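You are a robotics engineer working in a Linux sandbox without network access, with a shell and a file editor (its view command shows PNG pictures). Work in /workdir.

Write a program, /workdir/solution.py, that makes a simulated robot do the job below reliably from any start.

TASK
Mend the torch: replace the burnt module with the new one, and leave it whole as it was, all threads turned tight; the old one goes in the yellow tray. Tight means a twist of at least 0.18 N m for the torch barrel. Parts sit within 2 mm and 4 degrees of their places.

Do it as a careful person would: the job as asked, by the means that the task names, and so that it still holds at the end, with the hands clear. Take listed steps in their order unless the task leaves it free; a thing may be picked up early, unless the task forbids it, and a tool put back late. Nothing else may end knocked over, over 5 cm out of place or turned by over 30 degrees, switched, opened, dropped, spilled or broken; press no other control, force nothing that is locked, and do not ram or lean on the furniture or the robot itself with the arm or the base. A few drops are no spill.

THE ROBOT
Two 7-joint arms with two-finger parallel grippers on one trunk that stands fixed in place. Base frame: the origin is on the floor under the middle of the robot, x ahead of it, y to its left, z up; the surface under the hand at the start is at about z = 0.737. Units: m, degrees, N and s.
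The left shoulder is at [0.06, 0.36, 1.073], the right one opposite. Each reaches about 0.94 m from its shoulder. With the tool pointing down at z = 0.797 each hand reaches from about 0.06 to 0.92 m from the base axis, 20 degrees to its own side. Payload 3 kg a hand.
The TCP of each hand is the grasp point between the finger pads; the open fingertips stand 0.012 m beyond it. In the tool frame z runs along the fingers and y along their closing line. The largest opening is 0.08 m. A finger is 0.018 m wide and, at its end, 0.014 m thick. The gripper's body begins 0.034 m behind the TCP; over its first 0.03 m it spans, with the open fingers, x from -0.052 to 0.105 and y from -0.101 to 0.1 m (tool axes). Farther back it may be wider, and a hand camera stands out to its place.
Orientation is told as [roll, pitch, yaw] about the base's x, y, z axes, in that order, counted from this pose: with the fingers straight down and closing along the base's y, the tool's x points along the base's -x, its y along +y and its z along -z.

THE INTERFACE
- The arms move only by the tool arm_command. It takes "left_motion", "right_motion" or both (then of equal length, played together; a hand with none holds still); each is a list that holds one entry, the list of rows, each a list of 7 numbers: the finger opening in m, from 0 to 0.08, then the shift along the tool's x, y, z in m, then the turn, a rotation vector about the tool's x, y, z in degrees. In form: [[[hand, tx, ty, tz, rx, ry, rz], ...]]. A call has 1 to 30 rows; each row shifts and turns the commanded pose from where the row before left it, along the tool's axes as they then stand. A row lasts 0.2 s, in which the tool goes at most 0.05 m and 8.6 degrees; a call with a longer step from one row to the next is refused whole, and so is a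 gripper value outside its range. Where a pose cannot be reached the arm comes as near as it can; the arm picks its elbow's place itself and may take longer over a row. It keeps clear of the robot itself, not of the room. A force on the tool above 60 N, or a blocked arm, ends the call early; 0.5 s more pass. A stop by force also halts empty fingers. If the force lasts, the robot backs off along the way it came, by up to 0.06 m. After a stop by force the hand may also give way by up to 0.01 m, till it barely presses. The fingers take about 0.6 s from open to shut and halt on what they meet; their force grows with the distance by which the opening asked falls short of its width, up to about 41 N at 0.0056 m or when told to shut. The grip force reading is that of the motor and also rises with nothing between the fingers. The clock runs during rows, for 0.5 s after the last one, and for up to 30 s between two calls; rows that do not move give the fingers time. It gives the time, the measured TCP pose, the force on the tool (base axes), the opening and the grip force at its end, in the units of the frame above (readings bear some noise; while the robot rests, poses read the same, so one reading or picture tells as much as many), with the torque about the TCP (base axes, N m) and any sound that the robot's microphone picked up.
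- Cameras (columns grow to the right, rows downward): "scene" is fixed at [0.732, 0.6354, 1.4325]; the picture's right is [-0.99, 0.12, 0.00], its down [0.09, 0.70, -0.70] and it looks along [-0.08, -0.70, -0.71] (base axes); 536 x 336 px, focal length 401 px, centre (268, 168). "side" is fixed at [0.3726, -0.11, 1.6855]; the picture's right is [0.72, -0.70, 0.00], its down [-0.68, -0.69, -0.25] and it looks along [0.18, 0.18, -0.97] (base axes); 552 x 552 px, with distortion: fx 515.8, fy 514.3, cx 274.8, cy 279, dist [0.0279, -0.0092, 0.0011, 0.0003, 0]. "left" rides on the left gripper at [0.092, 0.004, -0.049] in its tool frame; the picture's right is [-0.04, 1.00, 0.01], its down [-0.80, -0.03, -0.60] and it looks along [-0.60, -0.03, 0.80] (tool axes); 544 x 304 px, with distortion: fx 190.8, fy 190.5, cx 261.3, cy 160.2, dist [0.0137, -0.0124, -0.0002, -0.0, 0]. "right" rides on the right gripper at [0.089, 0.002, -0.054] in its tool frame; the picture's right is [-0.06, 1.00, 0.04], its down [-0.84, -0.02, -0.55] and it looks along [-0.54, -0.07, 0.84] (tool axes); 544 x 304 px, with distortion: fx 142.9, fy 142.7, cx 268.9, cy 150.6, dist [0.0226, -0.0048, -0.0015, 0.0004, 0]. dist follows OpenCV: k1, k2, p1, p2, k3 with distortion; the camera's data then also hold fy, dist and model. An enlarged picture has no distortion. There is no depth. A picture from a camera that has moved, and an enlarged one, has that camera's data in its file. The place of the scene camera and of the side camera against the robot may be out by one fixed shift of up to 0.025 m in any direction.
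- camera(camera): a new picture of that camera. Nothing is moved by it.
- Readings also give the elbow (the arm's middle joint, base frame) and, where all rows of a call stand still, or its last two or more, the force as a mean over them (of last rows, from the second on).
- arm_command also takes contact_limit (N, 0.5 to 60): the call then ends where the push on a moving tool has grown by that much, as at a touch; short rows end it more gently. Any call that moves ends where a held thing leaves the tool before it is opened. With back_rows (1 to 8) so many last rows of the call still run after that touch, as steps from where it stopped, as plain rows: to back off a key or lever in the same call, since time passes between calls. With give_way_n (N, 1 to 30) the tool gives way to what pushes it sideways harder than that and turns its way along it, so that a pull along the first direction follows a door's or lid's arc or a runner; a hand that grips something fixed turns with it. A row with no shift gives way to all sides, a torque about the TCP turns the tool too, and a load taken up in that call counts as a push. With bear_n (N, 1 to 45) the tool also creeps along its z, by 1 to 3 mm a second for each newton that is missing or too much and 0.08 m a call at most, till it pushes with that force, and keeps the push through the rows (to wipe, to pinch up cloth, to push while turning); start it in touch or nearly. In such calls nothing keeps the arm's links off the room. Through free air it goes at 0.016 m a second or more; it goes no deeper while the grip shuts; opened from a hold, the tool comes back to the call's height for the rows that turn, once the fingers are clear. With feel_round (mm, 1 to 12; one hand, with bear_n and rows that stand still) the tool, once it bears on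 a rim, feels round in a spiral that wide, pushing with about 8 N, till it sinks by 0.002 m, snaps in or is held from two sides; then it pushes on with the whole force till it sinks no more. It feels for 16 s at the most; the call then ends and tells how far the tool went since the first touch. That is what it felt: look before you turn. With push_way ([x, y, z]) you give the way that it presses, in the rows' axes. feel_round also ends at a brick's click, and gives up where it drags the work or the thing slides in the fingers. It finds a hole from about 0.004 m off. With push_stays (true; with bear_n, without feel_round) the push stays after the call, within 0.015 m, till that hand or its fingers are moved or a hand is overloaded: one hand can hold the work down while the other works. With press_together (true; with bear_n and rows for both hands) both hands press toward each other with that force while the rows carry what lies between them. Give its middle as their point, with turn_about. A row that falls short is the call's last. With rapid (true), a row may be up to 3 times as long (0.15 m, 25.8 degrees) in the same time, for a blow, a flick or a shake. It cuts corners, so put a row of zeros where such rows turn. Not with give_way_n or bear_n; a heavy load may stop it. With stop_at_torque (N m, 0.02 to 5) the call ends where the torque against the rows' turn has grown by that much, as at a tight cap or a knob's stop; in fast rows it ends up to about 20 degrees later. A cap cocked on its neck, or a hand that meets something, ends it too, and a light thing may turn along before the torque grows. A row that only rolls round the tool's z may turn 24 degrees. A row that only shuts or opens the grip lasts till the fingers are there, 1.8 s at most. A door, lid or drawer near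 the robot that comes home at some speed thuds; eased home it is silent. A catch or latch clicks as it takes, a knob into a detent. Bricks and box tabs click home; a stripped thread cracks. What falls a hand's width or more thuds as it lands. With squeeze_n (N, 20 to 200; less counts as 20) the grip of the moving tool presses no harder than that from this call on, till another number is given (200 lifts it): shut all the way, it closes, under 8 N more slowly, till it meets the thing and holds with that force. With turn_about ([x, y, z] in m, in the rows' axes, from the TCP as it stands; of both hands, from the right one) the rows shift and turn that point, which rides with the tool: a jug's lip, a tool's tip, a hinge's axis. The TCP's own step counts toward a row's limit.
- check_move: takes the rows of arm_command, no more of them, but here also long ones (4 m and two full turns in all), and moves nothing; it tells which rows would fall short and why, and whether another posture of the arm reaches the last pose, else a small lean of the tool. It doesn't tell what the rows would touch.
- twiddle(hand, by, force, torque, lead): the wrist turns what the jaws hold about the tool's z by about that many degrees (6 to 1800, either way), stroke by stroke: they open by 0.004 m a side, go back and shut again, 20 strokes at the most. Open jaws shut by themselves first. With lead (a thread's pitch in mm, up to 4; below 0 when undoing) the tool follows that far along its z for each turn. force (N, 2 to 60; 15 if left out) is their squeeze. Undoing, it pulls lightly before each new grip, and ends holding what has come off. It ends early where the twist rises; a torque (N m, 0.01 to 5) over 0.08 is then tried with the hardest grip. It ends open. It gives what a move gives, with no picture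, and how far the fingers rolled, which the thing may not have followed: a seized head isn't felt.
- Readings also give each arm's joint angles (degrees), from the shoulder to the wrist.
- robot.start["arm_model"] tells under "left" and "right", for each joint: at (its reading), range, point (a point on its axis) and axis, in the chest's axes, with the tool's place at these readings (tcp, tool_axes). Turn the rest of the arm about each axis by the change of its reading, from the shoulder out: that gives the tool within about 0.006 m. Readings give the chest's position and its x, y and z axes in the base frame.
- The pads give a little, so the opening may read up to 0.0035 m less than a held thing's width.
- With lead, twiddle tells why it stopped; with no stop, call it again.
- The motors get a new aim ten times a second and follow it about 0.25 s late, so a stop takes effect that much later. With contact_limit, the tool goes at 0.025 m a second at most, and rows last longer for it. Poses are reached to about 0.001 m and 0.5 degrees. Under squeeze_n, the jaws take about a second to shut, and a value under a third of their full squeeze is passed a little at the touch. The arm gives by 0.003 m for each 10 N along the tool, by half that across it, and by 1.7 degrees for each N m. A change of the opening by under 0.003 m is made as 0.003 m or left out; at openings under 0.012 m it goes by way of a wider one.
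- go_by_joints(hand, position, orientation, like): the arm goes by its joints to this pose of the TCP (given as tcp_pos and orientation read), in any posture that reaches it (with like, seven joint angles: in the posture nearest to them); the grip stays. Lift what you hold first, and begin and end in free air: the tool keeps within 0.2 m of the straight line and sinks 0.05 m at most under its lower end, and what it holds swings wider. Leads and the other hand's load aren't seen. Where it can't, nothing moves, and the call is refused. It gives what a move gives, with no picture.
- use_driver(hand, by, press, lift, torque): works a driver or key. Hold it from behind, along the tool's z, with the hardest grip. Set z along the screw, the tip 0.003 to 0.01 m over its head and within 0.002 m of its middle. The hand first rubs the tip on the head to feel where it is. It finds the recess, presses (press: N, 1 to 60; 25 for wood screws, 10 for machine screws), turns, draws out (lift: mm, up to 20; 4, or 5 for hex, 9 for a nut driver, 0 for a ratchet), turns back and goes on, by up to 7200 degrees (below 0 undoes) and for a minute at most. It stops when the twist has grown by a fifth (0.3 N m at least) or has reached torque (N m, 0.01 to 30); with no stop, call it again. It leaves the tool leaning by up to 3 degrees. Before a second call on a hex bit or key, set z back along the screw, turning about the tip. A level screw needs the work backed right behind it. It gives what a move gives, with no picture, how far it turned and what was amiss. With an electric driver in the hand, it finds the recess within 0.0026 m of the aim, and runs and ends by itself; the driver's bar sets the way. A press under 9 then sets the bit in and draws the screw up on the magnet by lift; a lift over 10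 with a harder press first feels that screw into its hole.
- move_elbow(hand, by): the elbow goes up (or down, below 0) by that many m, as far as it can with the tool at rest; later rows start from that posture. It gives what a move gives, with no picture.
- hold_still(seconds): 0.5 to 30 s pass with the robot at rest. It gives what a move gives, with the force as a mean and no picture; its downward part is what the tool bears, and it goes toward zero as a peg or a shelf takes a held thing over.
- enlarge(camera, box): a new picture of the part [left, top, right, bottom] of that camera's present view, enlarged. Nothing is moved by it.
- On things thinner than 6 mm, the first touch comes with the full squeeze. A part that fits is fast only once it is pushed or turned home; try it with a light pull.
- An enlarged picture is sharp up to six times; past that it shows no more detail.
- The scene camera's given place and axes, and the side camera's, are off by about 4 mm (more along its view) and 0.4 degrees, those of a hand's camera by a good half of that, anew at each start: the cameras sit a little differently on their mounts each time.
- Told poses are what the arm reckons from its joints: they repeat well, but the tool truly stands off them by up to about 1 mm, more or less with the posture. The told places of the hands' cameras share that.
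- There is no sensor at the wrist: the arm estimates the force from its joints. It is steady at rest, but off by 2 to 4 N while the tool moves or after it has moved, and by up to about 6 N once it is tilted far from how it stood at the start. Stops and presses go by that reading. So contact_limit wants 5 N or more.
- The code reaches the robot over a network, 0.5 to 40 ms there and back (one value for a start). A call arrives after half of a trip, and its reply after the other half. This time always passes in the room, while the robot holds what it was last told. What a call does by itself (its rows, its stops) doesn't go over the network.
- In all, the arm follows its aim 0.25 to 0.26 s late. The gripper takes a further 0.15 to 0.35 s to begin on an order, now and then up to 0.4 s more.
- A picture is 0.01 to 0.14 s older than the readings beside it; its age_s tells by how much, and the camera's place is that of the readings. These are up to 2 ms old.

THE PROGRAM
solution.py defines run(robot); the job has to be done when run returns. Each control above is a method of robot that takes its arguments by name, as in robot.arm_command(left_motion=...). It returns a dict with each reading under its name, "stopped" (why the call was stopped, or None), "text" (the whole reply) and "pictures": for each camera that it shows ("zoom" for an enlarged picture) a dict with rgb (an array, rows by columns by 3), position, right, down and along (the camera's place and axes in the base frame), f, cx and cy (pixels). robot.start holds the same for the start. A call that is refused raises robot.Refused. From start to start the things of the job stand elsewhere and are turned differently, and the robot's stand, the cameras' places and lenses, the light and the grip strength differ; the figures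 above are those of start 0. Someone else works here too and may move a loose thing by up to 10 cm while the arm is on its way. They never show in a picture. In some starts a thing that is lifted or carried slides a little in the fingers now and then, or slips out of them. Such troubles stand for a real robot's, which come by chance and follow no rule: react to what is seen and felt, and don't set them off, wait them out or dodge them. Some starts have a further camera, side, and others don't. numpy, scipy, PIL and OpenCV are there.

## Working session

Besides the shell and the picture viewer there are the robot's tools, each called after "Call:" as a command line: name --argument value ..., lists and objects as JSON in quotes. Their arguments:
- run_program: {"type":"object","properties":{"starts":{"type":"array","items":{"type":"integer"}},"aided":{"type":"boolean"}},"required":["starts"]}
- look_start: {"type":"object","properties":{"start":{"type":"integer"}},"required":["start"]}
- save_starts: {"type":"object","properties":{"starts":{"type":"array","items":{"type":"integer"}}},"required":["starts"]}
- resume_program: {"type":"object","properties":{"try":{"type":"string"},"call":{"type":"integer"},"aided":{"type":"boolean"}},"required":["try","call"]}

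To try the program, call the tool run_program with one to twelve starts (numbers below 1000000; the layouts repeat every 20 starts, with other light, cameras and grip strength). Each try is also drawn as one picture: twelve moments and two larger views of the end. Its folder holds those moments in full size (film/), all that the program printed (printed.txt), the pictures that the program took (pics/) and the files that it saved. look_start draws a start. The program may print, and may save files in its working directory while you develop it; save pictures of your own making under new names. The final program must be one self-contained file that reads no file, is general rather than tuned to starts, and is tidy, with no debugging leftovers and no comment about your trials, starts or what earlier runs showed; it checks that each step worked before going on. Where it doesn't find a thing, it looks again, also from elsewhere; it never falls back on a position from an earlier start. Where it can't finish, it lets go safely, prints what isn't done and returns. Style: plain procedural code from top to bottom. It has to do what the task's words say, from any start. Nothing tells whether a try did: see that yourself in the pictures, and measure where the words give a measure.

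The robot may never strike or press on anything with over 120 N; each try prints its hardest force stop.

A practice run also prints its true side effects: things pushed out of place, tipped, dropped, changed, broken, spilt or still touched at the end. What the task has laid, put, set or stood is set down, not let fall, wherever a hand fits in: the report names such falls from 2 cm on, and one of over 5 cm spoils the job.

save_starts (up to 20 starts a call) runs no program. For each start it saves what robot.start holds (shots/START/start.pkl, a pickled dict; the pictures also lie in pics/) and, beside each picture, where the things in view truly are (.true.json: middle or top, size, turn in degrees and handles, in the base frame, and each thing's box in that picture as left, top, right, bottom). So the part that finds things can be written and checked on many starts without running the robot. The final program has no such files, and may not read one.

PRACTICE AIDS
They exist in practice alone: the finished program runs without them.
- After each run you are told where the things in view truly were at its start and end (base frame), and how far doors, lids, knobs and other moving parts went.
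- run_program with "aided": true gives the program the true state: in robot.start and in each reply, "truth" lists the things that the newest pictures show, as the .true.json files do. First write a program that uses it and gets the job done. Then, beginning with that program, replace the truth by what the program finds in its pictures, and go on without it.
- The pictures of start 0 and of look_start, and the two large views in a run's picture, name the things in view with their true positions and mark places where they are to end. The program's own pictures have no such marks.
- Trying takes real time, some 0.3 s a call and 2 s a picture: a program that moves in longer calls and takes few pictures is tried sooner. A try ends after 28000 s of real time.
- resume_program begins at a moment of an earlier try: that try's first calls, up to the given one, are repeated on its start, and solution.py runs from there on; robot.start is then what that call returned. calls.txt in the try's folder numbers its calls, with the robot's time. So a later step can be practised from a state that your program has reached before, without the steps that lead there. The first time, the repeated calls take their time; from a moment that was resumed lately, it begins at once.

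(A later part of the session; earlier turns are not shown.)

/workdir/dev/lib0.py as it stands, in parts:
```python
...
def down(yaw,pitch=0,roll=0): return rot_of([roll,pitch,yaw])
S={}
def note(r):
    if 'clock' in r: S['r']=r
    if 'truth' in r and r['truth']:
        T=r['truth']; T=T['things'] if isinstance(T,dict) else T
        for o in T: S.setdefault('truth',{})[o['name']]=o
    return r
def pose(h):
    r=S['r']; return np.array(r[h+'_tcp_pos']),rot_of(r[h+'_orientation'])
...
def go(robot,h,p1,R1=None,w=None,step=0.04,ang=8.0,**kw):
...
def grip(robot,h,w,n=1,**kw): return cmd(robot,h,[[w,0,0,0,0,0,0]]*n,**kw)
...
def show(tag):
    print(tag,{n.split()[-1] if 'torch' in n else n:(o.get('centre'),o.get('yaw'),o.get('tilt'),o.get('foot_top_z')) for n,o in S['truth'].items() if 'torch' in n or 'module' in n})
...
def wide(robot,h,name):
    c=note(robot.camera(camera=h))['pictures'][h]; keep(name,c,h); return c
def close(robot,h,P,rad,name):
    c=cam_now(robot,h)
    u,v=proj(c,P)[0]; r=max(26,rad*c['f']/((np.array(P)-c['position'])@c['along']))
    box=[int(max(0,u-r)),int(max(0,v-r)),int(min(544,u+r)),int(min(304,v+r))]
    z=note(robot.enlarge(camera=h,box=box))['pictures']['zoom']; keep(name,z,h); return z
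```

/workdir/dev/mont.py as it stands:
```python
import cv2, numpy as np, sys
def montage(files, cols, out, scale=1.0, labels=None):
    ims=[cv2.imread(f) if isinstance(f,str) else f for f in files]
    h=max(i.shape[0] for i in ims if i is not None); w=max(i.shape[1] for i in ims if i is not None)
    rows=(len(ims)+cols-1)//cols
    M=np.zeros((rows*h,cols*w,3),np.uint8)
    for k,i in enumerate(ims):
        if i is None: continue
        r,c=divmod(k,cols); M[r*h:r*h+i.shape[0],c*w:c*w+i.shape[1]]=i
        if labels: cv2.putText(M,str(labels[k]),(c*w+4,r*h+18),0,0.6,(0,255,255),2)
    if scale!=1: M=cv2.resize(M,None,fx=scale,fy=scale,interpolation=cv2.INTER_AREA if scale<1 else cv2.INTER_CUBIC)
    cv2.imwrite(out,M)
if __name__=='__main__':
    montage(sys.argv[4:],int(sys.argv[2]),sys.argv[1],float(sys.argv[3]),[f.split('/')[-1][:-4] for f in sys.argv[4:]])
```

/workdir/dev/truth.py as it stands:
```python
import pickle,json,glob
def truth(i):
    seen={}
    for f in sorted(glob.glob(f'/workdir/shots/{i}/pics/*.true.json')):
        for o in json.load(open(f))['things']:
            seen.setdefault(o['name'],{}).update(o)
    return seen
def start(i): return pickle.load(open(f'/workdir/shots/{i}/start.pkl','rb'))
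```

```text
truly, at the start (base frame, m): new module middle [0.538, 0.248, 0.751], turned -160.0 degrees; torch reflector middle [0.51, 0.138, 0.81], turned -84.0 degrees; torch lens middle [0.51, 0.138, 0.826], turned -84.0 degrees; torch barrel middle [0.51, 0.138, 0.808], turned 171.0 degrees; yellow tray top [0.386, -0.057, 0.741], turned 99.0 degrees; wire middle [0.392, 0.523, 0.825], turned to 0.0 degrees (shut 0.0, open 80.0); wire middle [0.393, 0.523, 0.802], turned to -0.0 degrees (shut 0.0, open 80.0); wire middle [0.389, 0.549, 0.825], turned to 0.0 degrees (shut 0.0, open 80.0); wire middle [0.39, 0.549, 0.802], turned to -0.0 degrees (shut 0.0, open 80.0); red lock peg middle [0.398, 0.496, 0.758], turned -84.0 degrees; wire middle [0.387, 0.576, 0.825], turned to 0.0 degrees (shut 0.0, open 80.0); thick yellow wire middle [0.394, 0.523, 0.767], turned -84.0 degrees; wire middle [0.387, 0.576, 0.802], turned to -0.0 degrees (shut 0.0, open 80.0); wire middle [0.384, 0.603, 0.825], turned to 0.0 degrees (shut 0.0, open 80.0); thick grey wire middle [0.391, 0.549, 0.767], turned -84.0 degrees; wire middle [0.385, 0.603, 0.802], turned to -0.0 degrees (shut 0.0, open 80.0)
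truly, at the end (base frame, m): new module middle [0.538, 0.248, 0.751], turned -160.0 degrees; torch reflector middle [0.51, 0.138, 0.81], turned -84.0 degrees; torch lens middle [0.51, 0.138, 0.826], turned -84.0 degrees; torch barrel middle [0.511, 0.138, 0.808], turned 171.0 degrees; yellow tray top [0.386, -0.057, 0.741], turned 99.0 degrees; torch case middle [0.511, 0.138, 0.765], turned -84.0 degrees; leaflet middle [0.731, 0.093, 0.87], turned -81.0 degrees; yellow tray middle [0.386, -0.057, 0.748], turned 99.0 degrees; flat brown box left side middle [0.454, -0.553, 0.739], turned to 0.0 degrees (shut 90.0, open 0.0); flat brown box lid flap middle [0.541, -0.248, 0.739], turned to 0.0 degrees (shut 90.0, open 0.0); flat brown box left back ear middle [0.444, -0.451, 0.739], turned to 0.0 degrees (shut 90.0, open 0.0); flat brown box left front ear middle [0.465, -0.658, 0.739], turned to -0.0 degrees (shut 90.0, open 0.0); flat brown box middle [0.572, -0.541, 0.739], turned 6.0 degrees; flat brown box left lid wing middle [0.443, -0.349, 0.739], turned to 0.0 degrees (shut 90.0, open 0.0); flat brown box back wall middle [0.561, -0.438, 0.739], turned to -0.0 degrees (shut 90.0, open 0.0); flat brown box front wall middle [0.582, -0.644, 0.739], turned to -0.0 degrees (shut 90.0, open 0.0)
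truly, parts that move: wire turns from 0 (shut) to 80 (open) degrees: 0 at the start, 0 to 0 on the way, 0 at the end; wire turns from 0 (shut) to 80 (open) degrees: -0 at the start, -0 to -0 on the way, -0 at the end; wire turns from 0 (shut) to 80 (open) degrees: 0 at the start, 0 to 0 on the way, 0 at the end; wire turns from 0 (shut) to 80 (open) degrees: -0 at the start, -0 to -0 on the way, -0 at the end; wire turns from 0 (shut) to 80 (open) degrees: 0 at the start, 0 to 0 on the way, 0 at the end; wire turns from 0 (shut) to 80 (open) degrees: -0 at the start, -0 to -0 on the way, -0 at the end; wire turns from 0 (shut) to 80 (open) degrees: 0 at the start, 0 to 0 on the way, 0 at the end; wire turns from 0 (shut) to 80 (open) degrees: -0 at the start, -0 to -0 on the way, -0 at the end
short t 15.3 p [0.582, -0.1024, 1.0971] o [0.1, 23.5, -0.1] F [-0.4, 1.2, -3.5] M [-0.09, -0.01, 0.04] w 0.0801 g 0.1 j [30.3, 56.6, 22.0, 27.4, -1.9, 115.1, 44.9] stop None
0.0513 17.8 module moved [0. 0. 0.]

start 17: the program ran to its end; ended at 33 s after 37 calls; force stops 0; side effects: the hand isn't clear of hl lens; picture: runs/008_start17/film.png
truly, at the start (base frame, m): new module middle [0.464, 0.151, 0.748], turned -140.0 degrees; torch reflector middle [0.448, 0.061, 0.813], turned -83.0 degrees; torch lens middle [0.448, 0.061, 0.831], turned -83.0 degrees; torch barrel middle [0.448, 0.061, 0.809], turned -83.0 degrees; yellow tray top [0.418, -0.147, 0.738], turned 146.0 degrees; tea jar middle [0.628, -0.246, 0.785], turned -93.0 degrees; leaflet middle [0.687, 0.122, 0.867], turned -75.0 degrees; green vacuum flask middle [0.464, 0.455, 0.849], turned -142.0 degrees; torch case middle [0.448, 0.061, 0.764], turned -83.0 degrees; yellow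 tray middle [0.418, -0.147, 0.744], turned 146.0 degrees; flat brown box lid flap middle [0.482, -0.325, 0.735], turned to 0.0 degrees (shut 90.0, open 0.0); flat brown box right lid wing middle [0.601, -0.402, 0.735], turned to 0.0 degrees (shut 90.0, open 0.0); red lock peg middle [0.331, 0.416, 0.755], turned -83.0 degrees; thick yellow wire middle [0.329, 0.443, 0.764], turned -83.0 degrees; flat brown box lid middle [0.493, -0.418, 0.735], turned to 0.0 degrees (shut 90.0, open 0.0); flat brown box left lid wing middle [0.385, -0.427, 0.735], turned to 0.0 degrees (shut 90.0, open 0.0)
truly, at the end (base frame, m): new module middle [0.464, 0.151, 0.748], turned -140.0 degrees; torch reflector middle [0.448, 0.061, 0.813], turned -83.0 degrees; torch lens middle [0.448, 0.061, 0.831], turned -83.0 degrees; torch barrel middle [0.448, 0.061, 0.809], turned -83.0 degrees; yellow tray top [0.418, -0.147, 0.738], turned 146.0 degrees; torch case middle [0.448, 0.061, 0.764], turned -83.0 degrees; yellow tray middle [0.418, -0.147, 0.744], turned 146.0 degrees; leaflet middle [0.687, 0.122, 0.867], turned -75.0 degrees; tea jar middle [0.628, -0.246, 0.785], turned -93.0 degrees; red lock peg middle [0.331, 0.416, 0.755], turned -83.0 degrees; flat brown box left back ear middle [0.387, -0.529, 0.735], turned to 0.0 degrees (shut 90.0, open 0.0); flat brown box left side middle [0.399, -0.631, 0.735], turned to 0.0 degrees (shut 90.0, open 0.0); green vacuum flask middle [0.464, 0.455, 0.849], turned -142.0 degrees; flat brown box lid flap middle [0.482, -0.325, 0.735], turned to 0.0 degrees (shut 90.0, open 0.0); thick yellow wire middle [0.329, 0.443, 0.764], turned -83.0 degrees; flat brown box left lid wing middle [0.385, -0.427, 0.735], turned to 0.0 degrees (shut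 90.0, open 0.0)
truly, parts that move: flat brown box lid flap turns from 90 (shut) to 0 (open) degrees: 0 at the start, 0 to 0 on the way, 0 at the end; flat brown box right lid wing turns from 90 (shut) to 0 (open) degrees: 0 at the start, 0 to 0 on the way, 0 at the end; flat brown box lid turns from 90 (shut) to 0 (open) degrees: 0 at the start, 0 to 0 on the way, 0 at the end; flat brown box left lid wing turns from 90 (shut) to 0 (open) degrees: 0 at the start, 0 to 0 on the way, 0 at the end; flat brown box left back ear turns from 90 (shut) to 0 (open) degrees: 0 at the start, 0 to 0 on the way, 0 at the end; flat brown box left side turns from 90 (shut) to 0 (open) degrees: 0 at the start, 0 to 0 on the way, 0 at the end; flat brown box back wall turns from 90 (shut) to 0 (open) degrees: -0 at the start, -0 to -0 on the way, -0 at the end; flat brown box front wall turns from 90 (shut) to 0 (open) degrees: -0 at the start, -0 to -0 on the way, -0 at the end
short t 15.3 p [0.5828, -0.1026, 1.0984] o [-0.3, 23.5, -0.3] F [-0.9, -0.6, 0.6] M [0.12, -0.19, 0.1] w 0.08 g 0.0 j [30.2, 56.1, 21.6, 28.2, -1.3, 114.6, 44.6] stop None
0.0565 16.9 module moved [0. 0. 0.]

start 19: the program ran to its end; ended at 33 s after 37 calls; force stops 0; side effects: the hand isn't clear of hl barrel; picture: runs/008_start19/film.png
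truly, at the start (base frame, m): new module middle [0.563, 0.101, 0.761], turned -128.0 degrees; torch reflector middle [0.505, 0.113, 0.825], turned -95.0 degrees; torch lens middle [0.505, 0.113, 0.842], turned -95.0 degrees; torch barrel middle [0.505, 0.113, 0.823], turned -40.0 degrees; yellow tray top [0.364, 0.063, 0.751], turned -97.0 degrees; wire middle [0.464, 0.514, 0.832], turned to -0.0 degrees (shut 0.0, open 80.0); wire middle [0.466, 0.54, 0.832], turned to -0.0 degrees (shut 0.0, open 80.0); wire middle [0.468, 0.566, 0.832], turned to -0.0 degrees (shut 0.0, open 80.0); wire middle [0.47, 0.592, 0.832], turned to -0.0 degrees (shut 0.0, open 80.0); wire middle [0.468, 0.566, 0.81], turned to 0.0 degrees (shut 0.0, open 80.0); tumbler middle [0.586, 0.504, 0.793], turned 122.0 degrees; thick yellow wire middle [0.462, 0.514, 0.775], turned -95.0 degrees; red lock peg middle [0.46, 0.488, 0.767], turned -95.0 degrees; wire middle [0.47, 0.592, 0.81], turned to 0.0 degrees (shut 0.0, open 80.0); wire middle [0.472, 0.618, 0.832], turned to -0.0 degrees (shut 0.0, open 80.0); thick grey wire middle [0.464, 0.54, 0.775], turned -95.0 degrees
truly, at the end (base frame, m): new module middle [0.563, 0.101, 0.761], turned -128.0 degrees; torch reflector middle [0.505, 0.113, 0.825], turned -95.0 degrees; torch lens middle [0.505, 0.113, 0.842], turned -95.0 degrees; torch barrel middle [0.505, 0.113, 0.823], turned -40.0 degrees; yellow tray top [0.364, 0.063, 0.751], turned -97.0 degrees; torch case middle [0.505, 0.113, 0.776], turned -95.0 degrees; yellow tray middle [0.364, 0.063, 0.759], turned -97.0 degrees; leaflet middle [0.745, 0.119, 0.879], turned -88.0 degrees; flat brown box left side middle [0.323, -0.556, 0.748], turned to 0.0 degrees (shut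 90.0, open 0.0); flat brown box middle [0.441, -0.565, 0.748], turned -5.0 degrees; flat brown box left back ear middle [0.331, -0.454, 0.748], turned to 0.0 degrees (shut 90.0, open 0.0); flat brown box left front ear middle [0.315, -0.661, 0.748], turned to -0.0 degrees (shut 90.0, open 0.0); flat brown box front wall middle [0.433, -0.668, 0.748], turned to -0.0 degrees (shut 90.0, open 0.0); flat brown box back wall middle [0.449, -0.462, 0.748], turned to -0.0 degrees (shut 90.0, open 0.0); flat brown box lid flap middle [0.464, -0.271, 0.748], turned to 0.0 degrees (shut 90.0, open 0.0); flat brown box wall top middle [0.431, -0.693, 0.748], turned to -0.0 degrees (shut 90.0, open 0.0)
truly, parts that move: wire turns from 0 (shut) to 80 (open) degrees: -0 at the start, -0 to -0 on the way, -0 at the end; wire turns from 0 (shut) to 80 (open) degrees: -0 at the start, -0 to -0 on the way, -0 at the end; wire turns from 0 (shut) to 80 (open) degrees: -0 at the start, -0 to -0 on the way, -0 at the end; wire turns from 0 (shut) to 80 (open) degrees: -0 at the start, -0 to -0 on the way, -0 at the end; wire turns from 0 (shut) to 80 (open) degrees: 0 at the start, 0 to 0 on the way, 0 at the end; wire turns from 0 (shut) to 80 (open) degrees: 0 at the start, 0 to 0 on the way, 0 at the end; wire turns from 0 (shut) to 80 (open) degrees: -0 at the start, -0 to -0 on the way, -0 at the end; flat brown box left side turns from 90 (shut) to 0 (open) degrees: 0 at the start, 0 to 0 on the way, 0 at the end
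short t 13.8 p [0.5822, -0.1015, 1.0968] o [0.2, 23.7, 0.1] F [0.4, -0.9, 1.1] M [0.19, 0.03, 0.1] w 0.08 g 0.0 j [28.4, 56.1, 26.7, 29.4, -5.3, 114.4, 45.9] stop None
0.0556 17.8 module moved [0. 0. 0.]
```

```bash
cd /workdir
cat > dev/v.py <<'E'
import sys,pickle,cv2,numpy as np
sys.path.insert(0,'/workdir/dev')
from mont import montage
def load(f): return pickle.load(open(f,'rb'))
def bgr(c): return np.ascontiguousarray(c['rgb'][:,:,::-1])
if __name__=='__main__':
    fs=sys.argv[3:]
    montage([bgr(load(f)) for f in fs],int(sys.argv[1]),'/workdir/dev/m.png',float(sys.argv[2]),[f.split('start')[-1][:-4] for f in fs])
E
python3 dev/v.py 4 0.85 runs/008_start{2,7,12,19}/s{0,1,2,3}.pkl runs/008_start{2,7}/c{0,1,2,3}.pkl
```

```text
(no output)
```

View /workdir/dev/m.png

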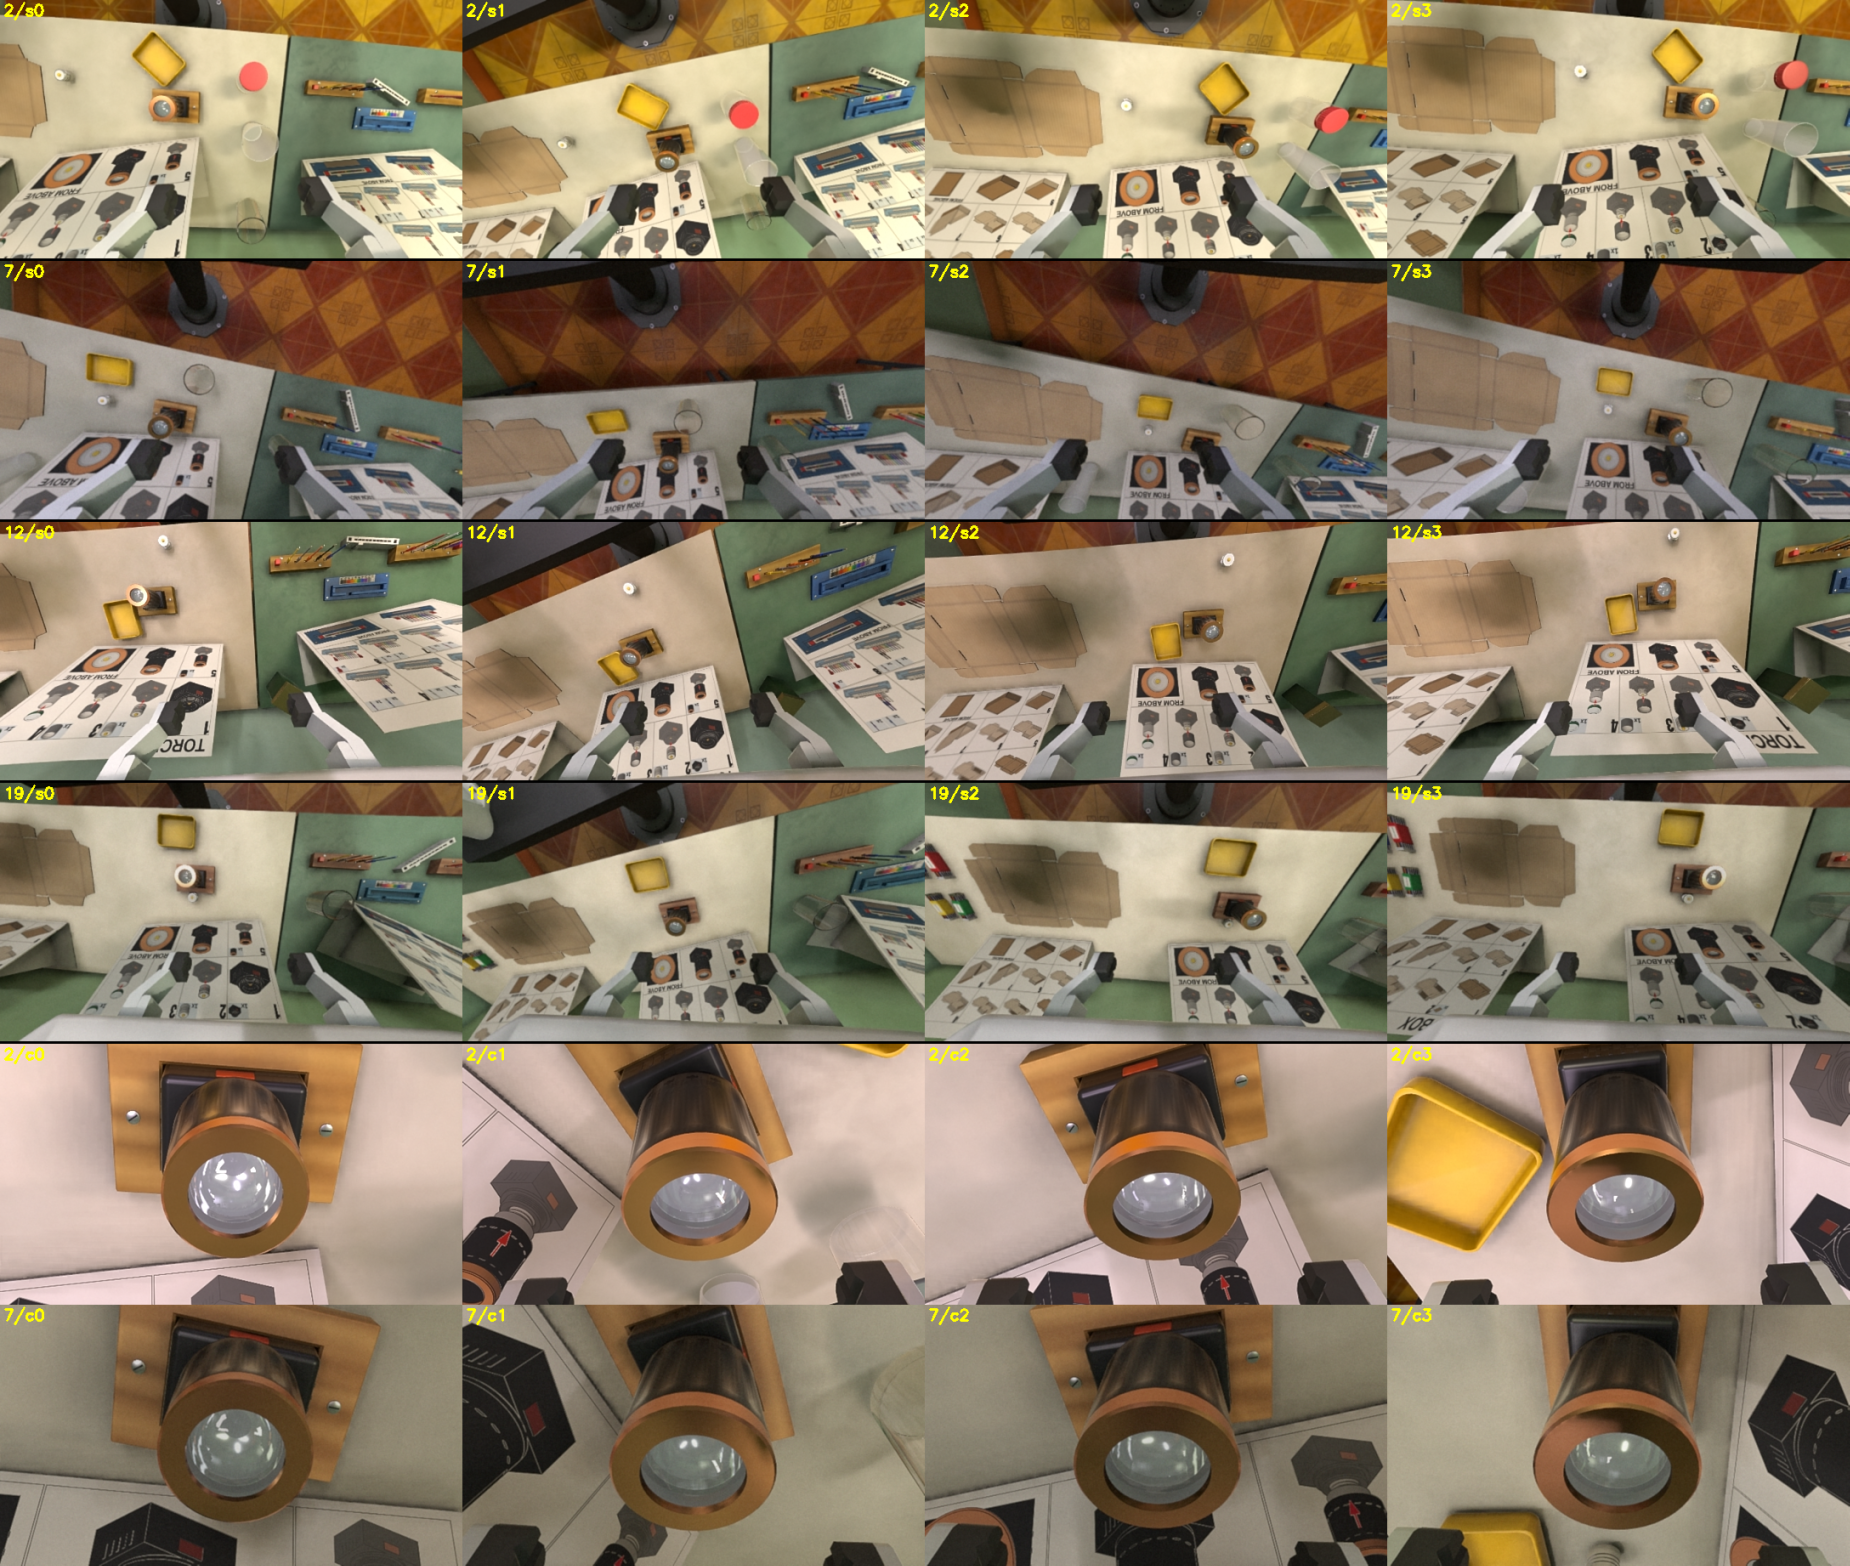

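```bash
cd /workdir && cat > dev/aided.py <<'E'
from scipy import ndimage
GX,GY=np.meshgrid(np.arange(0.1,1.0,0.005),np.arange(-0.55,0.6,0.005),indexing='ij')
def hand_pts(w):
    P=[]
    for (x0,x1,y0,y1,z) in [(-.009,.009,w/2,w/2+.014,-.012),(-.01,.01,w/2,w/2+.027,.015),(-.025,.025,0,.103,.034),(.07,.115,0,.02,.04),(-.056,-.028,0,.03,.044)]:
        for x in np.linspace(x0,x1,4):
            for y in np.linspace(y0,y1,6): P+=[[x,y,-z],[x,-y,-z]]
    return np.array(P)
def field(skip,extra=()):
    H=np.zeros_like(GX); T=S['truth']; tz=S['tz']
    def box(c,sx,sy,yaw,h):
        a=np.radians(yaw); u=(GX-c[0])*np.cos(a)+(GY-c[1])*np.sin(a); v=-(GX-c[0])*np.sin(a)+(GY-c[1])*np.cos(a)
        m=(abs(u)<sx/2)&(abs(v)<sy/2); hh=h(v) if callable(h) else np.full_like(H,h); H[m]=np.maximum(H[m],hh[m])
    for n,o in T.items():
        if n in skip or 'foot_top_z' not in o: continue
        h=o['foot_top_z'][1]-tz
        if n=='leaflet': o=S['leaf']; box(o['centre'],.42,.193,o['yaw'],lambda v:0.006+(v+.0965)*1.5)
        elif n in('yellow tray','torch case'): box(o['centre'],*o['size'][:2],o['yaw'],h)
        else:
            m=np.hypot(GX-o['centre'][0],GY-o['centre'][1])<o['size'][0]/2; H[m]=np.maximum(H[m],h)
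        if n=='torch case': box(o['centre'],.115,.085,o['yaw'],0.02)
    return ndimage.distance_transform_edt(np.arange(0.002,0.3,0.005)[None,None]>H[...,None])*0.005
def clear(F,p,yaw,w):
    P=p+hand_pts(w)@down(yaw).T
    return ndimage.map_coordinates(F,((P-[0.1,-0.55,S['tz']+.002])/0.005).T,order=1,mode='nearest').min()
def best_yaw(F,p,w):
    return max(range(-130,55,10),key=lambda y:min(clear(F,p,y,w),0.025)-abs(y+20)*1e-5)
def spot(skip,hgt):
    F=field(skip); b=S['b']; best=[]
    for x in np.arange(-0.15,0.05,0.02):
        for y in np.arange(-0.28,0.2,0.02):
            p=np.array([b[0]+x,b[1]+y,S['tz']+hgt])
            if not 0.35<np.hypot(p[0]-.06,p[1]-.36)<0.72: continue
            d=F[int((p[0]-.1)/.005),int((p[1]+.55)/.005),0]
            if d<0.05: continue
            yaw=best_yaw(F,p,0.08); m=np.array(S['truth']['new module']['centre'])
            best.append((min(clear(F,p,yaw,.08),.025)*3+min(d,.08)+min(np.linalg.norm((p-m)[:2]),.15)-0.1*np.hypot(x,y),tuple(p),yaw))
    _,p,yaw=max(best); return np.array(p),yaw
L='left'; N=[0]
def look(tag,P,rad):
    N[0]+=1; return close(robot_[0],L,P,rad,f'{N[0]:02d}_{tag}')
robot_=[None]
def tr(n): return np.array(S['truth'][n]['centre'])
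def held(n,tag):
    p,R=pose(L); o=S['truth'][n]
    print(f"  {tag} t{S['r']['clock']} z{p[2]-S['tz']:.4f} rel",np.round(R.T@(tr(n)-p)*1000,1),'tilt',o['tilt'],'w',S['r']['left_grip_width'],'g',S['r']['left_finger_force'],'F',S['r']['left_wrist_force'],(S['r']['stopped'] or '')[:70],[ (k,v) for k,v in S['r'].items() if 'sound' in k or 'heard' in k])
def settle(robot,p,R):
    es=[]
    for k in range(5):
        e=np.linalg.norm((pose(L)[0]-p)[:2]); es.append(round(e*1000,1))
        if e<0.0003: break
        go(robot,L,p,R)
    S.setdefault('es',[]).append(es)
def over(robot,xy,yaw,w=None):
    p,R=pose(L); z=S['safe']
    if p[2]<z-0.005: go(robot,L,[p[0],p[1],z],step=0.03)
    go(robot,L,[xy[0],xy[1],z],down(yaw),w=w,step=0.03)
def pick(robot,n,dz,dia,skip,yaw=None):
    for k in range(3):
        p=tr(n)+[0,0,dz]; w=min(0.08,dia+0.02)
        y=best_yaw(field(skip),p,w) if yaw is None else yaw
        over(robot,p,y,w); go(robot,L,p+[0,0,0.05],down(y)); wide(robot,L,f'{N[0]:02d}_wide'); look('see_'+n.split()[-1 if 'torch' in n else 0],p-[0,0,.012],0.045)
        if np.linalg.norm(tr(n)+[0,0,dz]-p)<0.004: break
        print('MOVED',n,p,tr(n),S['truth'][n]['tilt'])
    p=tr(n)+[0,0,dz]
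    go(robot,L,p,down(y),step=0.015); settle(robot,p,down(y))
    grip(robot,L,0,squeeze_n=25); look('grip',p,0.04); held(n,'grip '+n)
    go(robot,L,p+[0,0,0.03],step=0.006); look('lift',p+[0,0,0.025],0.04); held(n,'lift')
    return p,y
def put(robot,n,p,yaw,up=0.02):
    over(robot,p,yaw); held(n,'over'); go(robot,L,p+[0,0,up+0.02],down(yaw),step=0.02); look('hover',p+[0,0,up-.02],0.055); held(n,'hover')
    if S['r']['left_grip_width']<0.01:
        wide(robot,L,'lost'); show('LOST'); raise StopIteration
    go(robot,L,p+[0,0,up],down(yaw),step=0.01); settle(robot,p+[0,0,up],down(yaw)); look('low',p+[0,0,up-.025],0.05)
    go(robot,L,pose(L)[0]-[0,0,up+0.005],step=0.0015,contact_limit=6); held(n,'touch %.1f'%((pose(L)[0][2]-p[2])*1000))
def release(robot,n):
    grip(robot,L,min(0.08,S['r']['left_grip_width']+0.016)); p=pose(L)[0]; go(robot,L,p+[0,0,0.05],step=0.015); look('left',p-[0,0,.012],0.045)
    print('  placed',n,np.round(tr(n)-[*tr('torch case')[:2],S['tz']],3),S['truth'][n]['tilt'])
def job(robot):
    note(robot.start); robot_[0]=robot; h=L
    p,_=pose('right'); go(robot,'right',[p[0],p[1],max(p[2],1.08)]); go(robot,'right',[0.36,-0.56,1.12],down(-20))
    p,_=pose(h); go(robot,h,[p[0],p[1],max(p[2],1.08)])
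    for k,(x,y,z,yaw,pitch) in enumerate([(0.66,0.24,1.08,0,25),(0.42,0.16,1.08,0,20),(0.44,-0.16,1.08,-10,20),(0.60,-0.03,1.08,-10,20)]):
        go(robot,h,[x,y,z],down(yaw,pitch)); wide(robot,h,f's{k}')
        for o in S['r']['truth']:
            if o['name']=='leaflet' and abs(o['centre'][1]-0.05)<0.25: S['leaf']=o
    T=S['truth']; b=S['b']=tr('torch barrel'); tz=S['tz']=T['new module']['foot_top_z'][0]; top=T['torch barrel']['foot_top_z'][1]; S['safe']=top+0.065
    Y=-20; over(robot,b,Y); g=np.array([b[0],b[1],top-0.016]); go(robot,L,g,down(Y),step=0.02); settle(robot,g,down(Y))
    grip(robot,L,0,squeeze_n=25); s=(S['r']['left_grip_width']+0.0004)/0.056
    r=note(robot.twiddle(hand=L,by=-1500,force=25,lead=-2,torque=1.0)); print('undo',r['fingers rolled'],r['strokes'],r['stopped'],'rise',round(pose(L)[0][2]-g[2],4))
    look('off',g,0.05); held('torch barrel','off'); print('  stack',[np.round((tr(n)-tr('torch case'))[:2]*1000) for n in('burnt module','torch reflector','torch lens') if n in T])
    go(robot,L,[g[0],g[1],S['safe']],down(Y),step=0.006); look('lift',g+[0,0,0.04],0.06); held('torch barrel','lift')
    hb=pose(L)[0][2]-T['torch barrel']['foot_top_z'][0]
    pb,yb=spot(['torch barrel'],hb); put(robot,'torch barrel',pb,yb,0.008); release(robot,'torch barrel')
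    O=['torch lens','torch reflector']
    go_,_=pick(robot,'torch reflector',0.016*s,0.042*s,O,Y)
    po,yo=spot(O,0.030*s); put(robot,'torch reflector',po,yo,0.008); release(robot,'torch reflector')
    over(robot,b,Y); wide(robot,L,'x')
    gm,_=pick(robot,'burnt module',0.010,0.029*s,[],Y)
    over(robot,T['yellow tray']['centre'],Y); wide(robot,L,'tray')
    t=tr('yellow tray'); t[2]=tz+0.004+0.014*s+0.010; put(robot,'burnt module',t,best_yaw(field(['burnt module','yellow tray']),t,.05),0.008); release(robot,'burnt module')
    over(robot,b,Y); go(robot,L,gm+[0,0,0.03]); look('seat',gm-[0,0,.02],0.04)
    pick(robot,'new module',0.010,0.029*s,['new module'])
    gm[:2]=tr('torch case')[:2]; put(robot,'new module',gm,Y,0.011); release(robot,'new module')
    pick(robot,'torch reflector',0.016*s,0.042*s,O)
    go_[:2]=tr('new module')[:2]; put(robot,'torch reflector',go_,Y,0.012); release(robot,'torch reflector')
    pick(robot,'torch barrel',0.0305*s-0.016,0.056*s,['torch barrel'])
    g[:2]=tr('torch case')[:2]; g[2]=T['torch lens']['foot_top_z'][1]-0.016; put(robot,'torch barrel',g,Y,0.063)
    for k in range(3):
        r=note(robot.twiddle(hand=L,by=1500,force=25,lead=2,torque=0.35)); print('do',r['fingers rolled'],r['strokes'],r['stopped'],'rise',round(pose(L)[0][2]-g[2],4),r['left_moment'])
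        if r['stopped']: break
    release(robot,'torch barrel'); over(robot,b,Y); show('END'); print(S['es'])
def run(robot):
    import io,contextlib
    f=io.StringIO()
    try:
        with contextlib.redirect_stdout(f): job(robot)
    except StopIteration: print('LOST')
    finally: open('log.txt','w').write(f.getvalue())
E
sed -i "s/S.setdefault('truth',{})\[o\['name'\]\]=o/S.setdefault('truth',{})[o['name']]={**S.get('truth',{}).get(o['name'],{}),**o}/" dev/lib0.py
cat dev/lib0.py dev/aided.py > solution.py
```

```text
(no output)
```

Call:
run_program --starts '[3,5,6,10]' --aided true

```text
start 3: the program ran to its end; ended at 151 s after 86 calls; force stops 19, the hardest at 106 N; side effects: hl case was pushed out of place; picture: runs/009_start3/film.png
truly, at the start (base frame, m): new module middle [0.508, -0.08, 0.748], turned 92.0 degrees; torch reflector middle [0.516, 0.059, 0.809], turned -90.0 degrees; torch lens middle [0.516, 0.059, 0.826], turned -90.0 degrees; torch barrel middle [0.516, 0.059, 0.805], turned -90.0 degrees; burnt module middle [0.516, 0.059, 0.791], turned -90.0 degrees; yellow tray top [0.41, 0.055, 0.738], turned 113.0 degrees; tumbler middle [0.515, 0.282, 0.78], turned -13.0 degrees; tea jar middle [0.752, -0.348, 0.785], turned -133.0 degrees; leaflet middle [0.701, 0.019, 0.867], turned -98.0 degrees; flat brown box lid flap middle [0.504, -0.328, 0.736], turned to 0.0 degrees (shut 90.0, open 0.0); torch case middle [0.516, 0.059, 0.763], turned -90.0 degrees; flat brown box right lid wing middle [0.612, -0.419, 0.736], turned to 0.0 degrees (shut 90.0, open 0.0); flat brown box lid middle [0.504, -0.422, 0.736], turned to 0.0 degrees (shut 90.0, open 0.0); yellow tray middle [0.41, 0.055, 0.744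], turned 113.0 degrees; flat brown box left lid wing middle [0.396, -0.418, 0.736], turned to 0.0 degrees (shut 90.0, open 0.0); flat brown box right back ear middle [0.621, -0.521, 0.736], turned to 0.0 degrees (shut 90.0, open 0.0)
truly, at the end (base frame, m): new module middle [0.508, -0.08, 0.748], turned 92.0 degrees; torch reflector middle [0.521, 0.072, 0.825], turned -136.0 degrees; torch lens middle [0.52, 0.071, 0.841], turned -142.0 degrees; torch barrel middle [0.521, 0.073, 0.825], turned -34.0 degrees; burnt module middle [0.521, 0.072, 0.807], turned -136.0 degrees; yellow tray top [0.41, 0.055, 0.738], turned 113.0 degrees; yellow tray middle [0.41, 0.055, 0.744], turned 113.0 degrees; torch case middle [0.521, 0.073, 0.778], turned -120.0 degrees; tumbler middle [0.515, 0.282, 0.78], turned -13.0 degrees; leaflet middle [0.701, 0.019, 0.867], turned -98.0 degrees; flat brown box left back ear middle [0.386, -0.52, 0.736], turned to 0.0 degrees (shut 90.0, open 0.0); flat brown box left side middle [0.385, -0.622, 0.736], turned to 0.0 degrees (shut 90.0, open 0.0); flat brown box lid flap middle [0.504, -0.328, 0.736], turned to 0.0 degrees (shut 90.0, open 0.0); flat brown box left lid wing middle [0.396, -0.418, 0.736], turned to 0.0 degrees (shut 90.0, open 0.0); flat brown box back wall middle [0.504, -0.52, 0.736], turned to -0.0 degrees (shut 90.0, open 0.0); flat brown box middle [0.503, -0.623, 0.736], turned 0.0 degrees
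truly, parts that move: flat brown box lid flap turns from 90 (shut) to 0 (open) degrees: 0 at the start, 0 to 0 on the way, 0 at the end; flat brown box right lid wing turns from 90 (shut) to 0 (open) degrees: 0 at the start, 0 to 0 on the way, 0 at the end; flat brown box lid turns from 90 (shut) to 0 (open) degrees: 0 at the start, 0 to 0 on the way, 0 at the end; flat brown box left lid wing turns from 90 (shut) to 0 (open) degrees: 0 at the start, 0 to 0 on the way, 0 at the end; flat brown box right back ear turns from 90 (shut) to 0 (open) degrees: 0 at the start, 0 to 0 on the way, 0 at the end; flat brown box left back ear turns from 90 (shut) to 0 (open) degrees: 0 at the start, 0 to 0 on the way, 0 at the end; flat brown box left side turns from 90 (shut) to 0 (open) degrees: 0 at the start, 0 to 0 on the way, 0 at the end; flat brown box back wall turns from 90 (shut) to 0 (open) degrees: -0 at the start, -0 to -0 on the way, -0 at the end
LOST

start 5: the program ran to its end; ended at 95 s after 22 calls; force stops 0; side effects: none; picture: runs/009_start5/film.png
truly, at the start (base frame, m): new module middle [0.388, 0.141, 0.76], turned -121.0 degrees; torch reflector middle [0.493, 0.186, 0.824], turned -86.0 degrees; torch lens middle [0.493, 0.186, 0.84], turned -86.0 degrees; torch barrel middle [0.493, 0.186, 0.819], turned -86.0 degrees; burnt module middle [0.493, 0.186, 0.805], turned -86.0 degrees; yellow tray top [0.492, -0.012, 0.75], turned -113.0 degrees; tumbler middle [0.416, 0.406, 0.792], turned -42.0 degrees; wire middle [0.391, 0.572, 0.841], turned to 0.0 degrees (shut 0.0, open 80.0); wire middle [0.392, 0.572, 0.816], turned to 0.0 degrees (shut 0.0, open 80.0); wire middle [0.389, 0.601, 0.841], turned to 0.0 degrees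 (shut 0.0, open 80.0); torch case middle [0.493, 0.186, 0.775], turned -86.0 degrees; red lock peg middle [0.396, 0.543, 0.768], turned -86.0 degrees; yellow tray middle [0.492, -0.012, 0.757], turned -113.0 degrees; wire middle [0.39, 0.601, 0.816], turned to 0.0 degrees (shut 0.0, open 80.0); thick yellow wire middle [0.393, 0.572, 0.778], turned -86.0 degrees; flat brown box lid flap middle [0.507, -0.2, 0.748], turned to 0.0 degrees (shut 90.0, open 0.0)
truly, at the end (base frame, m): new module middle [0.388, 0.141, 0.76], turned -121.0 degrees; torch reflector middle [0.494, 0.186, 0.824], turned -86.0 degrees; torch lens middle [0.494, 0.186, 0.84], turned -86.0 degrees; torch barrel middle [0.494, 0.186, 0.824], turned 13.0 degrees; burnt module middle [0.494, 0.186, 0.805], turned -87.0 degrees; yellow tray top [0.492, -0.012, 0.75], turned -113.0 degrees; tumbler middle [0.416, 0.406, 0.792], turned -42.0 degrees; torch case middle [0.494, 0.186, 0.775], turned -86.0 degrees; leaflet middle [0.722, 0.184, 0.879], turned -77.0 degrees; yellow tray middle [0.492, -0.012, 0.757], turned -113.0 degrees; flat brown box left front ear middle [0.415, -0.607, 0.748], turned to -0.0 degrees (shut 90.0, open 0.0); flat brown box left side middle [0.408, -0.502, 0.748], turned to 0.0 degrees (shut 90.0, open 0.0); flat brown box left back ear middle [0.402, -0.4, 0.748], turned to 0.0 degrees (shut 90.0, open 0.0); flat brown box front wall middle [0.532, -0.598, 0.748], turned to -0.0 degrees (shut 90.0, open 0.0); flat brown box middle [0.526, -0.495, 0.748], turned 4.0 degrees; flat brown box wall top middle [0.534, -0.623, 0.748], turned to -0.0 degrees (shut 90.0, open 0.0)
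truly, parts that move: wire turns from 0 (shut) to 80 (open) degrees: 0 at the start, 0 to 0 on the way, 0 at the end; wire turns from 0 (shut) to 80 (open) degrees: 0 at the start, 0 to 0 on the way, 0 at the end; wire turns from 0 (shut) to 80 (open) degrees: 0 at the start, 0 to 0 on the way, 0 at the end; wire turns from 0 (shut) to 80 (open) degrees: 0 at the start, 0 to 0 on the way, 0 at the end; flat brown box lid flap turns from 90 (shut) to 0 (open) degrees: 0 at the start, 0 to 0 on the way, 0 at the end; wire turns from 0 (shut) to 80 (open) degrees: 0 at the start, 0 to 0 on the way, 0 at the end; wire turns from 0 (shut) to 80 (open) degrees: 0 at the start, 0 to 0 on the way, 0 at the end; flat brown box left front ear turns from 90 (shut) to 0 (open) degrees: -0 at the start, -0 to -0 on the way, -0 at the end
LOST

start 6: the program crashed; ended at 129 s after 67 calls; force stops 6, the hardest at 80 N; side effects: hl case was pushed out of place; picture: runs/009_start6/film.png
truly, at the start (base frame, m): new module middle [0.47, -0.047, 0.744], turned 2.0 degrees; torch reflector middle [0.519, 0.051, 0.803], turned -84.0 degrees; torch lens middle [0.519, 0.051, 0.819], turned -84.0 degrees; torch barrel middle [0.519, 0.051, 0.799], turned -84.0 degrees; yellow tray top [0.402, -0.124, 0.734], turned 11.0 degrees; tumbler middle [0.594, -0.246, 0.776], turned -55.0 degrees; flat brown box lid flap middle [0.548, -0.335, 0.732], turned to 0.0 degrees (shut 90.0, open 0.0); wire middle [0.408, 0.439, 0.813], turned to -0.0 degrees (shut 0.0, open 80.0); wire middle [0.405, 0.464, 0.813], turned to -0.0 degrees (shut 0.0, open 80.0); wire middle [0.407, 0.439, 0.791], turned to 0.0 degrees (shut 0.0, open 80.0); torch case middle [0.519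, 0.051, 0.758], turned -84.0 degrees; leaflet middle [0.744, 0.026, 0.863], turned -72.0 degrees; flat brown box lid middle [0.557, -0.428, 0.732], turned to 0.0 degrees (shut 90.0, open 0.0); yellow tray middle [0.402, -0.124, 0.741], turned 11.0 degrees; wire middle [0.405, 0.464, 0.791], turned to 0.0 degrees (shut 0.0, open 80.0); red lock peg middle [0.408, 0.414, 0.75], turned -84.0 degrees
truly, at the end (base frame, m): new module middle [0.47, -0.047, 0.744], turned 2.0 degrees; torch reflector middle [0.375, 0.065, 0.798], turned -166.0 degrees; torch lens middle [0.375, 0.066, 0.813], turned -166.0 degrees; torch barrel middle [0.375, 0.065, 0.798], turned -63.0 degrees; yellow tray top [0.402, -0.124, 0.734], turned 11.0 degrees; torch case middle [0.375, 0.065, 0.752], turned -166.0 degrees; leaflet middle [0.744, 0.026, 0.863], turned -72.0 degrees; yellow tray middle [0.402, -0.124, 0.741], turned 11.0 degrees; tumbler middle [0.594, -0.246, 0.776], turned -55.0 degrees; flat brown box left back ear middle [0.45, -0.538, 0.732], turned to 0.0 degrees (shut 90.0, open 0.0); red lock peg middle [0.408, 0.414, 0.75], turned -84.0 degrees; flat brown box left side middle [0.46, -0.64, 0.732], turned to 0.0 degrees (shut 90.0, open 0.0); wire middle [0.408, 0.439, 0.813], turned to -0.0 degrees (shut 0.0, open 80.0); flat brown box left lid wing middle [0.449, -0.436, 0.732], turned to 0.0 degrees (shut 90.0, open 0.0); flat brown box lid flap middle [0.548, -0.335, 0.732], turned to 0.0 degrees (shut 90.0, open 0.0); thick yellow wire middle [0.406, 0.439, 0.758], turned -84.0 degrees
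truly, parts that move: flat brown box lid flap turns from 90 (shut) to 0 (open) degrees: 0 at the start, 0 to 0 on the way, 0 at the end; wire turns from 0 (shut) to 80 (open) degrees: -0 at the start, -0 to -0 on the way, -0 at the end; wire turns from 0 (shut) to 80 (open) degrees: -0 at the start, -0 to -0 on the way, -0 at the end; wire turns from 0 (shut) to 80 (open) degrees: 0 at the start, 0 to 0 on the way, 0 at the end; flat brown box lid turns from 90 (shut) to 0 (open) degrees: 0 at the start, 0 to 0 on the way, 0 at the end; wire turns from 0 (shut) to 80 (open) degrees: 0 at the start, 0 to 0 on the way, 0 at the end; flat brown box left back ear turns from 90 (shut) to 0 (open) degrees: 0 at the start, 0 to 0 on the way, 0 at the end; flat brown box left side turns from 90 (shut) to 0 (open) degrees: 0 at the start, 0 to 0 on the way, 0 at the end
Traceback (most recent call last):
  File "solution.py", line 194, in run
    with contextlib.redirect_stdout(f): job(robot)
                                        ~~~^^^^^^^
  File "solution.py", line 176, in job
    gm,_=pick(robot,'burnt module',0.010,0.029*s,[],Y)
         ~~~~^^^^^^^^^^^^^^^^^^^^^^^^^^^^^^^^^^^^^^^^^
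  File "solution.py", line 137, in pick
    p=tr(n)+[0,0,dz]; w=min(0.08,dia+0.02)
      ~~^^^
  File "solution.py", line 120, in tr
    def tr(n): return np.array(S['truth'][n]['centre'])
                               ~~~~~~~~~~^^^
KeyError: 'burnt module'

start 10: the program ran to its end; ended at 159 s after 91 calls; force stops 15, the hardest at 98 N; side effects: none; picture: runs/009_start10/film.png
truly, at the start (base frame, m): new module middle [0.567, 0.014, 0.754], turned -46.0 degrees; torch reflector middle [0.505, 0.154, 0.821], turned -84.0 degrees; torch lens middle [0.505, 0.154, 0.839], turned -84.0 degrees; torch barrel middle [0.505, 0.154, 0.816], turned -84.0 degrees; burnt module middle [0.505, 0.154, 0.801], turned -84.0 degrees; yellow tray top [0.403, 0.05, 0.743], turned 27.0 degrees; tumbler middle [0.475, 0.347, 0.785], turned -75.0 degrees; tea jar middle [0.576, -0.152, 0.79], turned -15.0 degrees; red lock peg middle [0.392, 0.513, 0.759], turned -84.0 degrees; thick yellow wire middle [0.39, 0.54, 0.767], turned -84.0 degrees; thick grey wire middle [0.387, 0.566, 0.767], turned -84.0 degrees; leaflet middle [0.737, 0.077, 0.872], turned -76.0 degrees; thick orange wire middle [0.384, 0.592, 0.767], turned -84.0 degrees; torch case middle [0.505, 0.154, 0.77], turned -84.0 degrees; flat brown box lid flap middle [0.535, -0.232, 0.74], turned to 0.0 degrees (shut 90.0, open 0.0); flat brown box right lid wing middle [0.652, -0.311, 0.74], turned to 0.0 degrees (shut 90.0, open 0.0)
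truly, at the end (base frame, m): new module middle [0.567, 0.014, 0.754], turned -46.0 degrees; torch reflector middle [0.506, 0.145, 0.838], turned -99.0 degrees; torch lens middle [0.506, 0.144, 0.855], turned -102.0 degrees; torch barrel middle [0.506, 0.145, 0.838], turned 10.0 degrees; burnt module middle [0.506, 0.145, 0.818], turned -100.0 degrees; yellow tray top [0.403, 0.05, 0.743], turned 27.0 degrees; yellow tray middle [0.403, 0.05, 0.75], turned 27.0 degrees; torch case middle [0.506, 0.145, 0.787], turned -101.0 degrees; tea jar middle [0.576, -0.152, 0.79], turned -15.0 degrees; tumbler middle [0.475, 0.347, 0.785], turned -75.0 degrees; flat brown box lid flap middle [0.535, -0.232, 0.74], turned to 0.0 degrees (shut 90.0, open 0.0); leaflet middle [0.737, 0.077, 0.872], turned -76.0 degrees; flat brown box left lid wing middle [0.437, -0.333, 0.74], turned to 0.0 degrees (shut 90.0, open 0.0); flat brown box left side middle [0.448, -0.537, 0.74], turned to 0.0 degrees (shut 90.0, open 0.0); flat brown box left front ear middle [0.46, -0.642, 0.74], turned to -0.0 degrees (shut 90.0, open 0.0); flat brown box lid middle [0.545, -0.325, 0.74], turned to 0.0 degrees (shut 90.0, open 0.0)
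truly, parts that move: flat brown box lid flap turns from 90 (shut) to 0 (open) degrees: 0 at the start, 0 to 0 on the way, 0 at the end; flat brown box right lid wing turns from 90 (shut) to 0 (open) degrees: 0 at the start, 0 to 0 on the way, 0 at the end; flat brown box left side turns from 90 (shut) to 0 (open) degrees: 0 at the start, 0 to 0 on the way, 0 at the end; flat brown box left front ear turns from 90 (shut) to 0 (open) degrees: -0 at the start, -0 to -0 on the way, -0 at the end; flat brown box left back ear turns from 90 (shut) to 0 (open) degrees: 0 at the start, 0 to 0 on the way, 0 at the end; flat brown box front wall turns from 90 (shut) to 0 (open) degrees: -0 at the start, -0 to -0 on the way, -0 at the end; flat brown box wall top turns from 90 (shut) to 0 (open) degrees: -0 at the start, -0 to -0 on the way, -0 at the end; flat brown box back wall turns from 90 (shut) to 0 (open) degrees: -0 at the start, -0 to -0 on the way, -0 at the end
LOST
```

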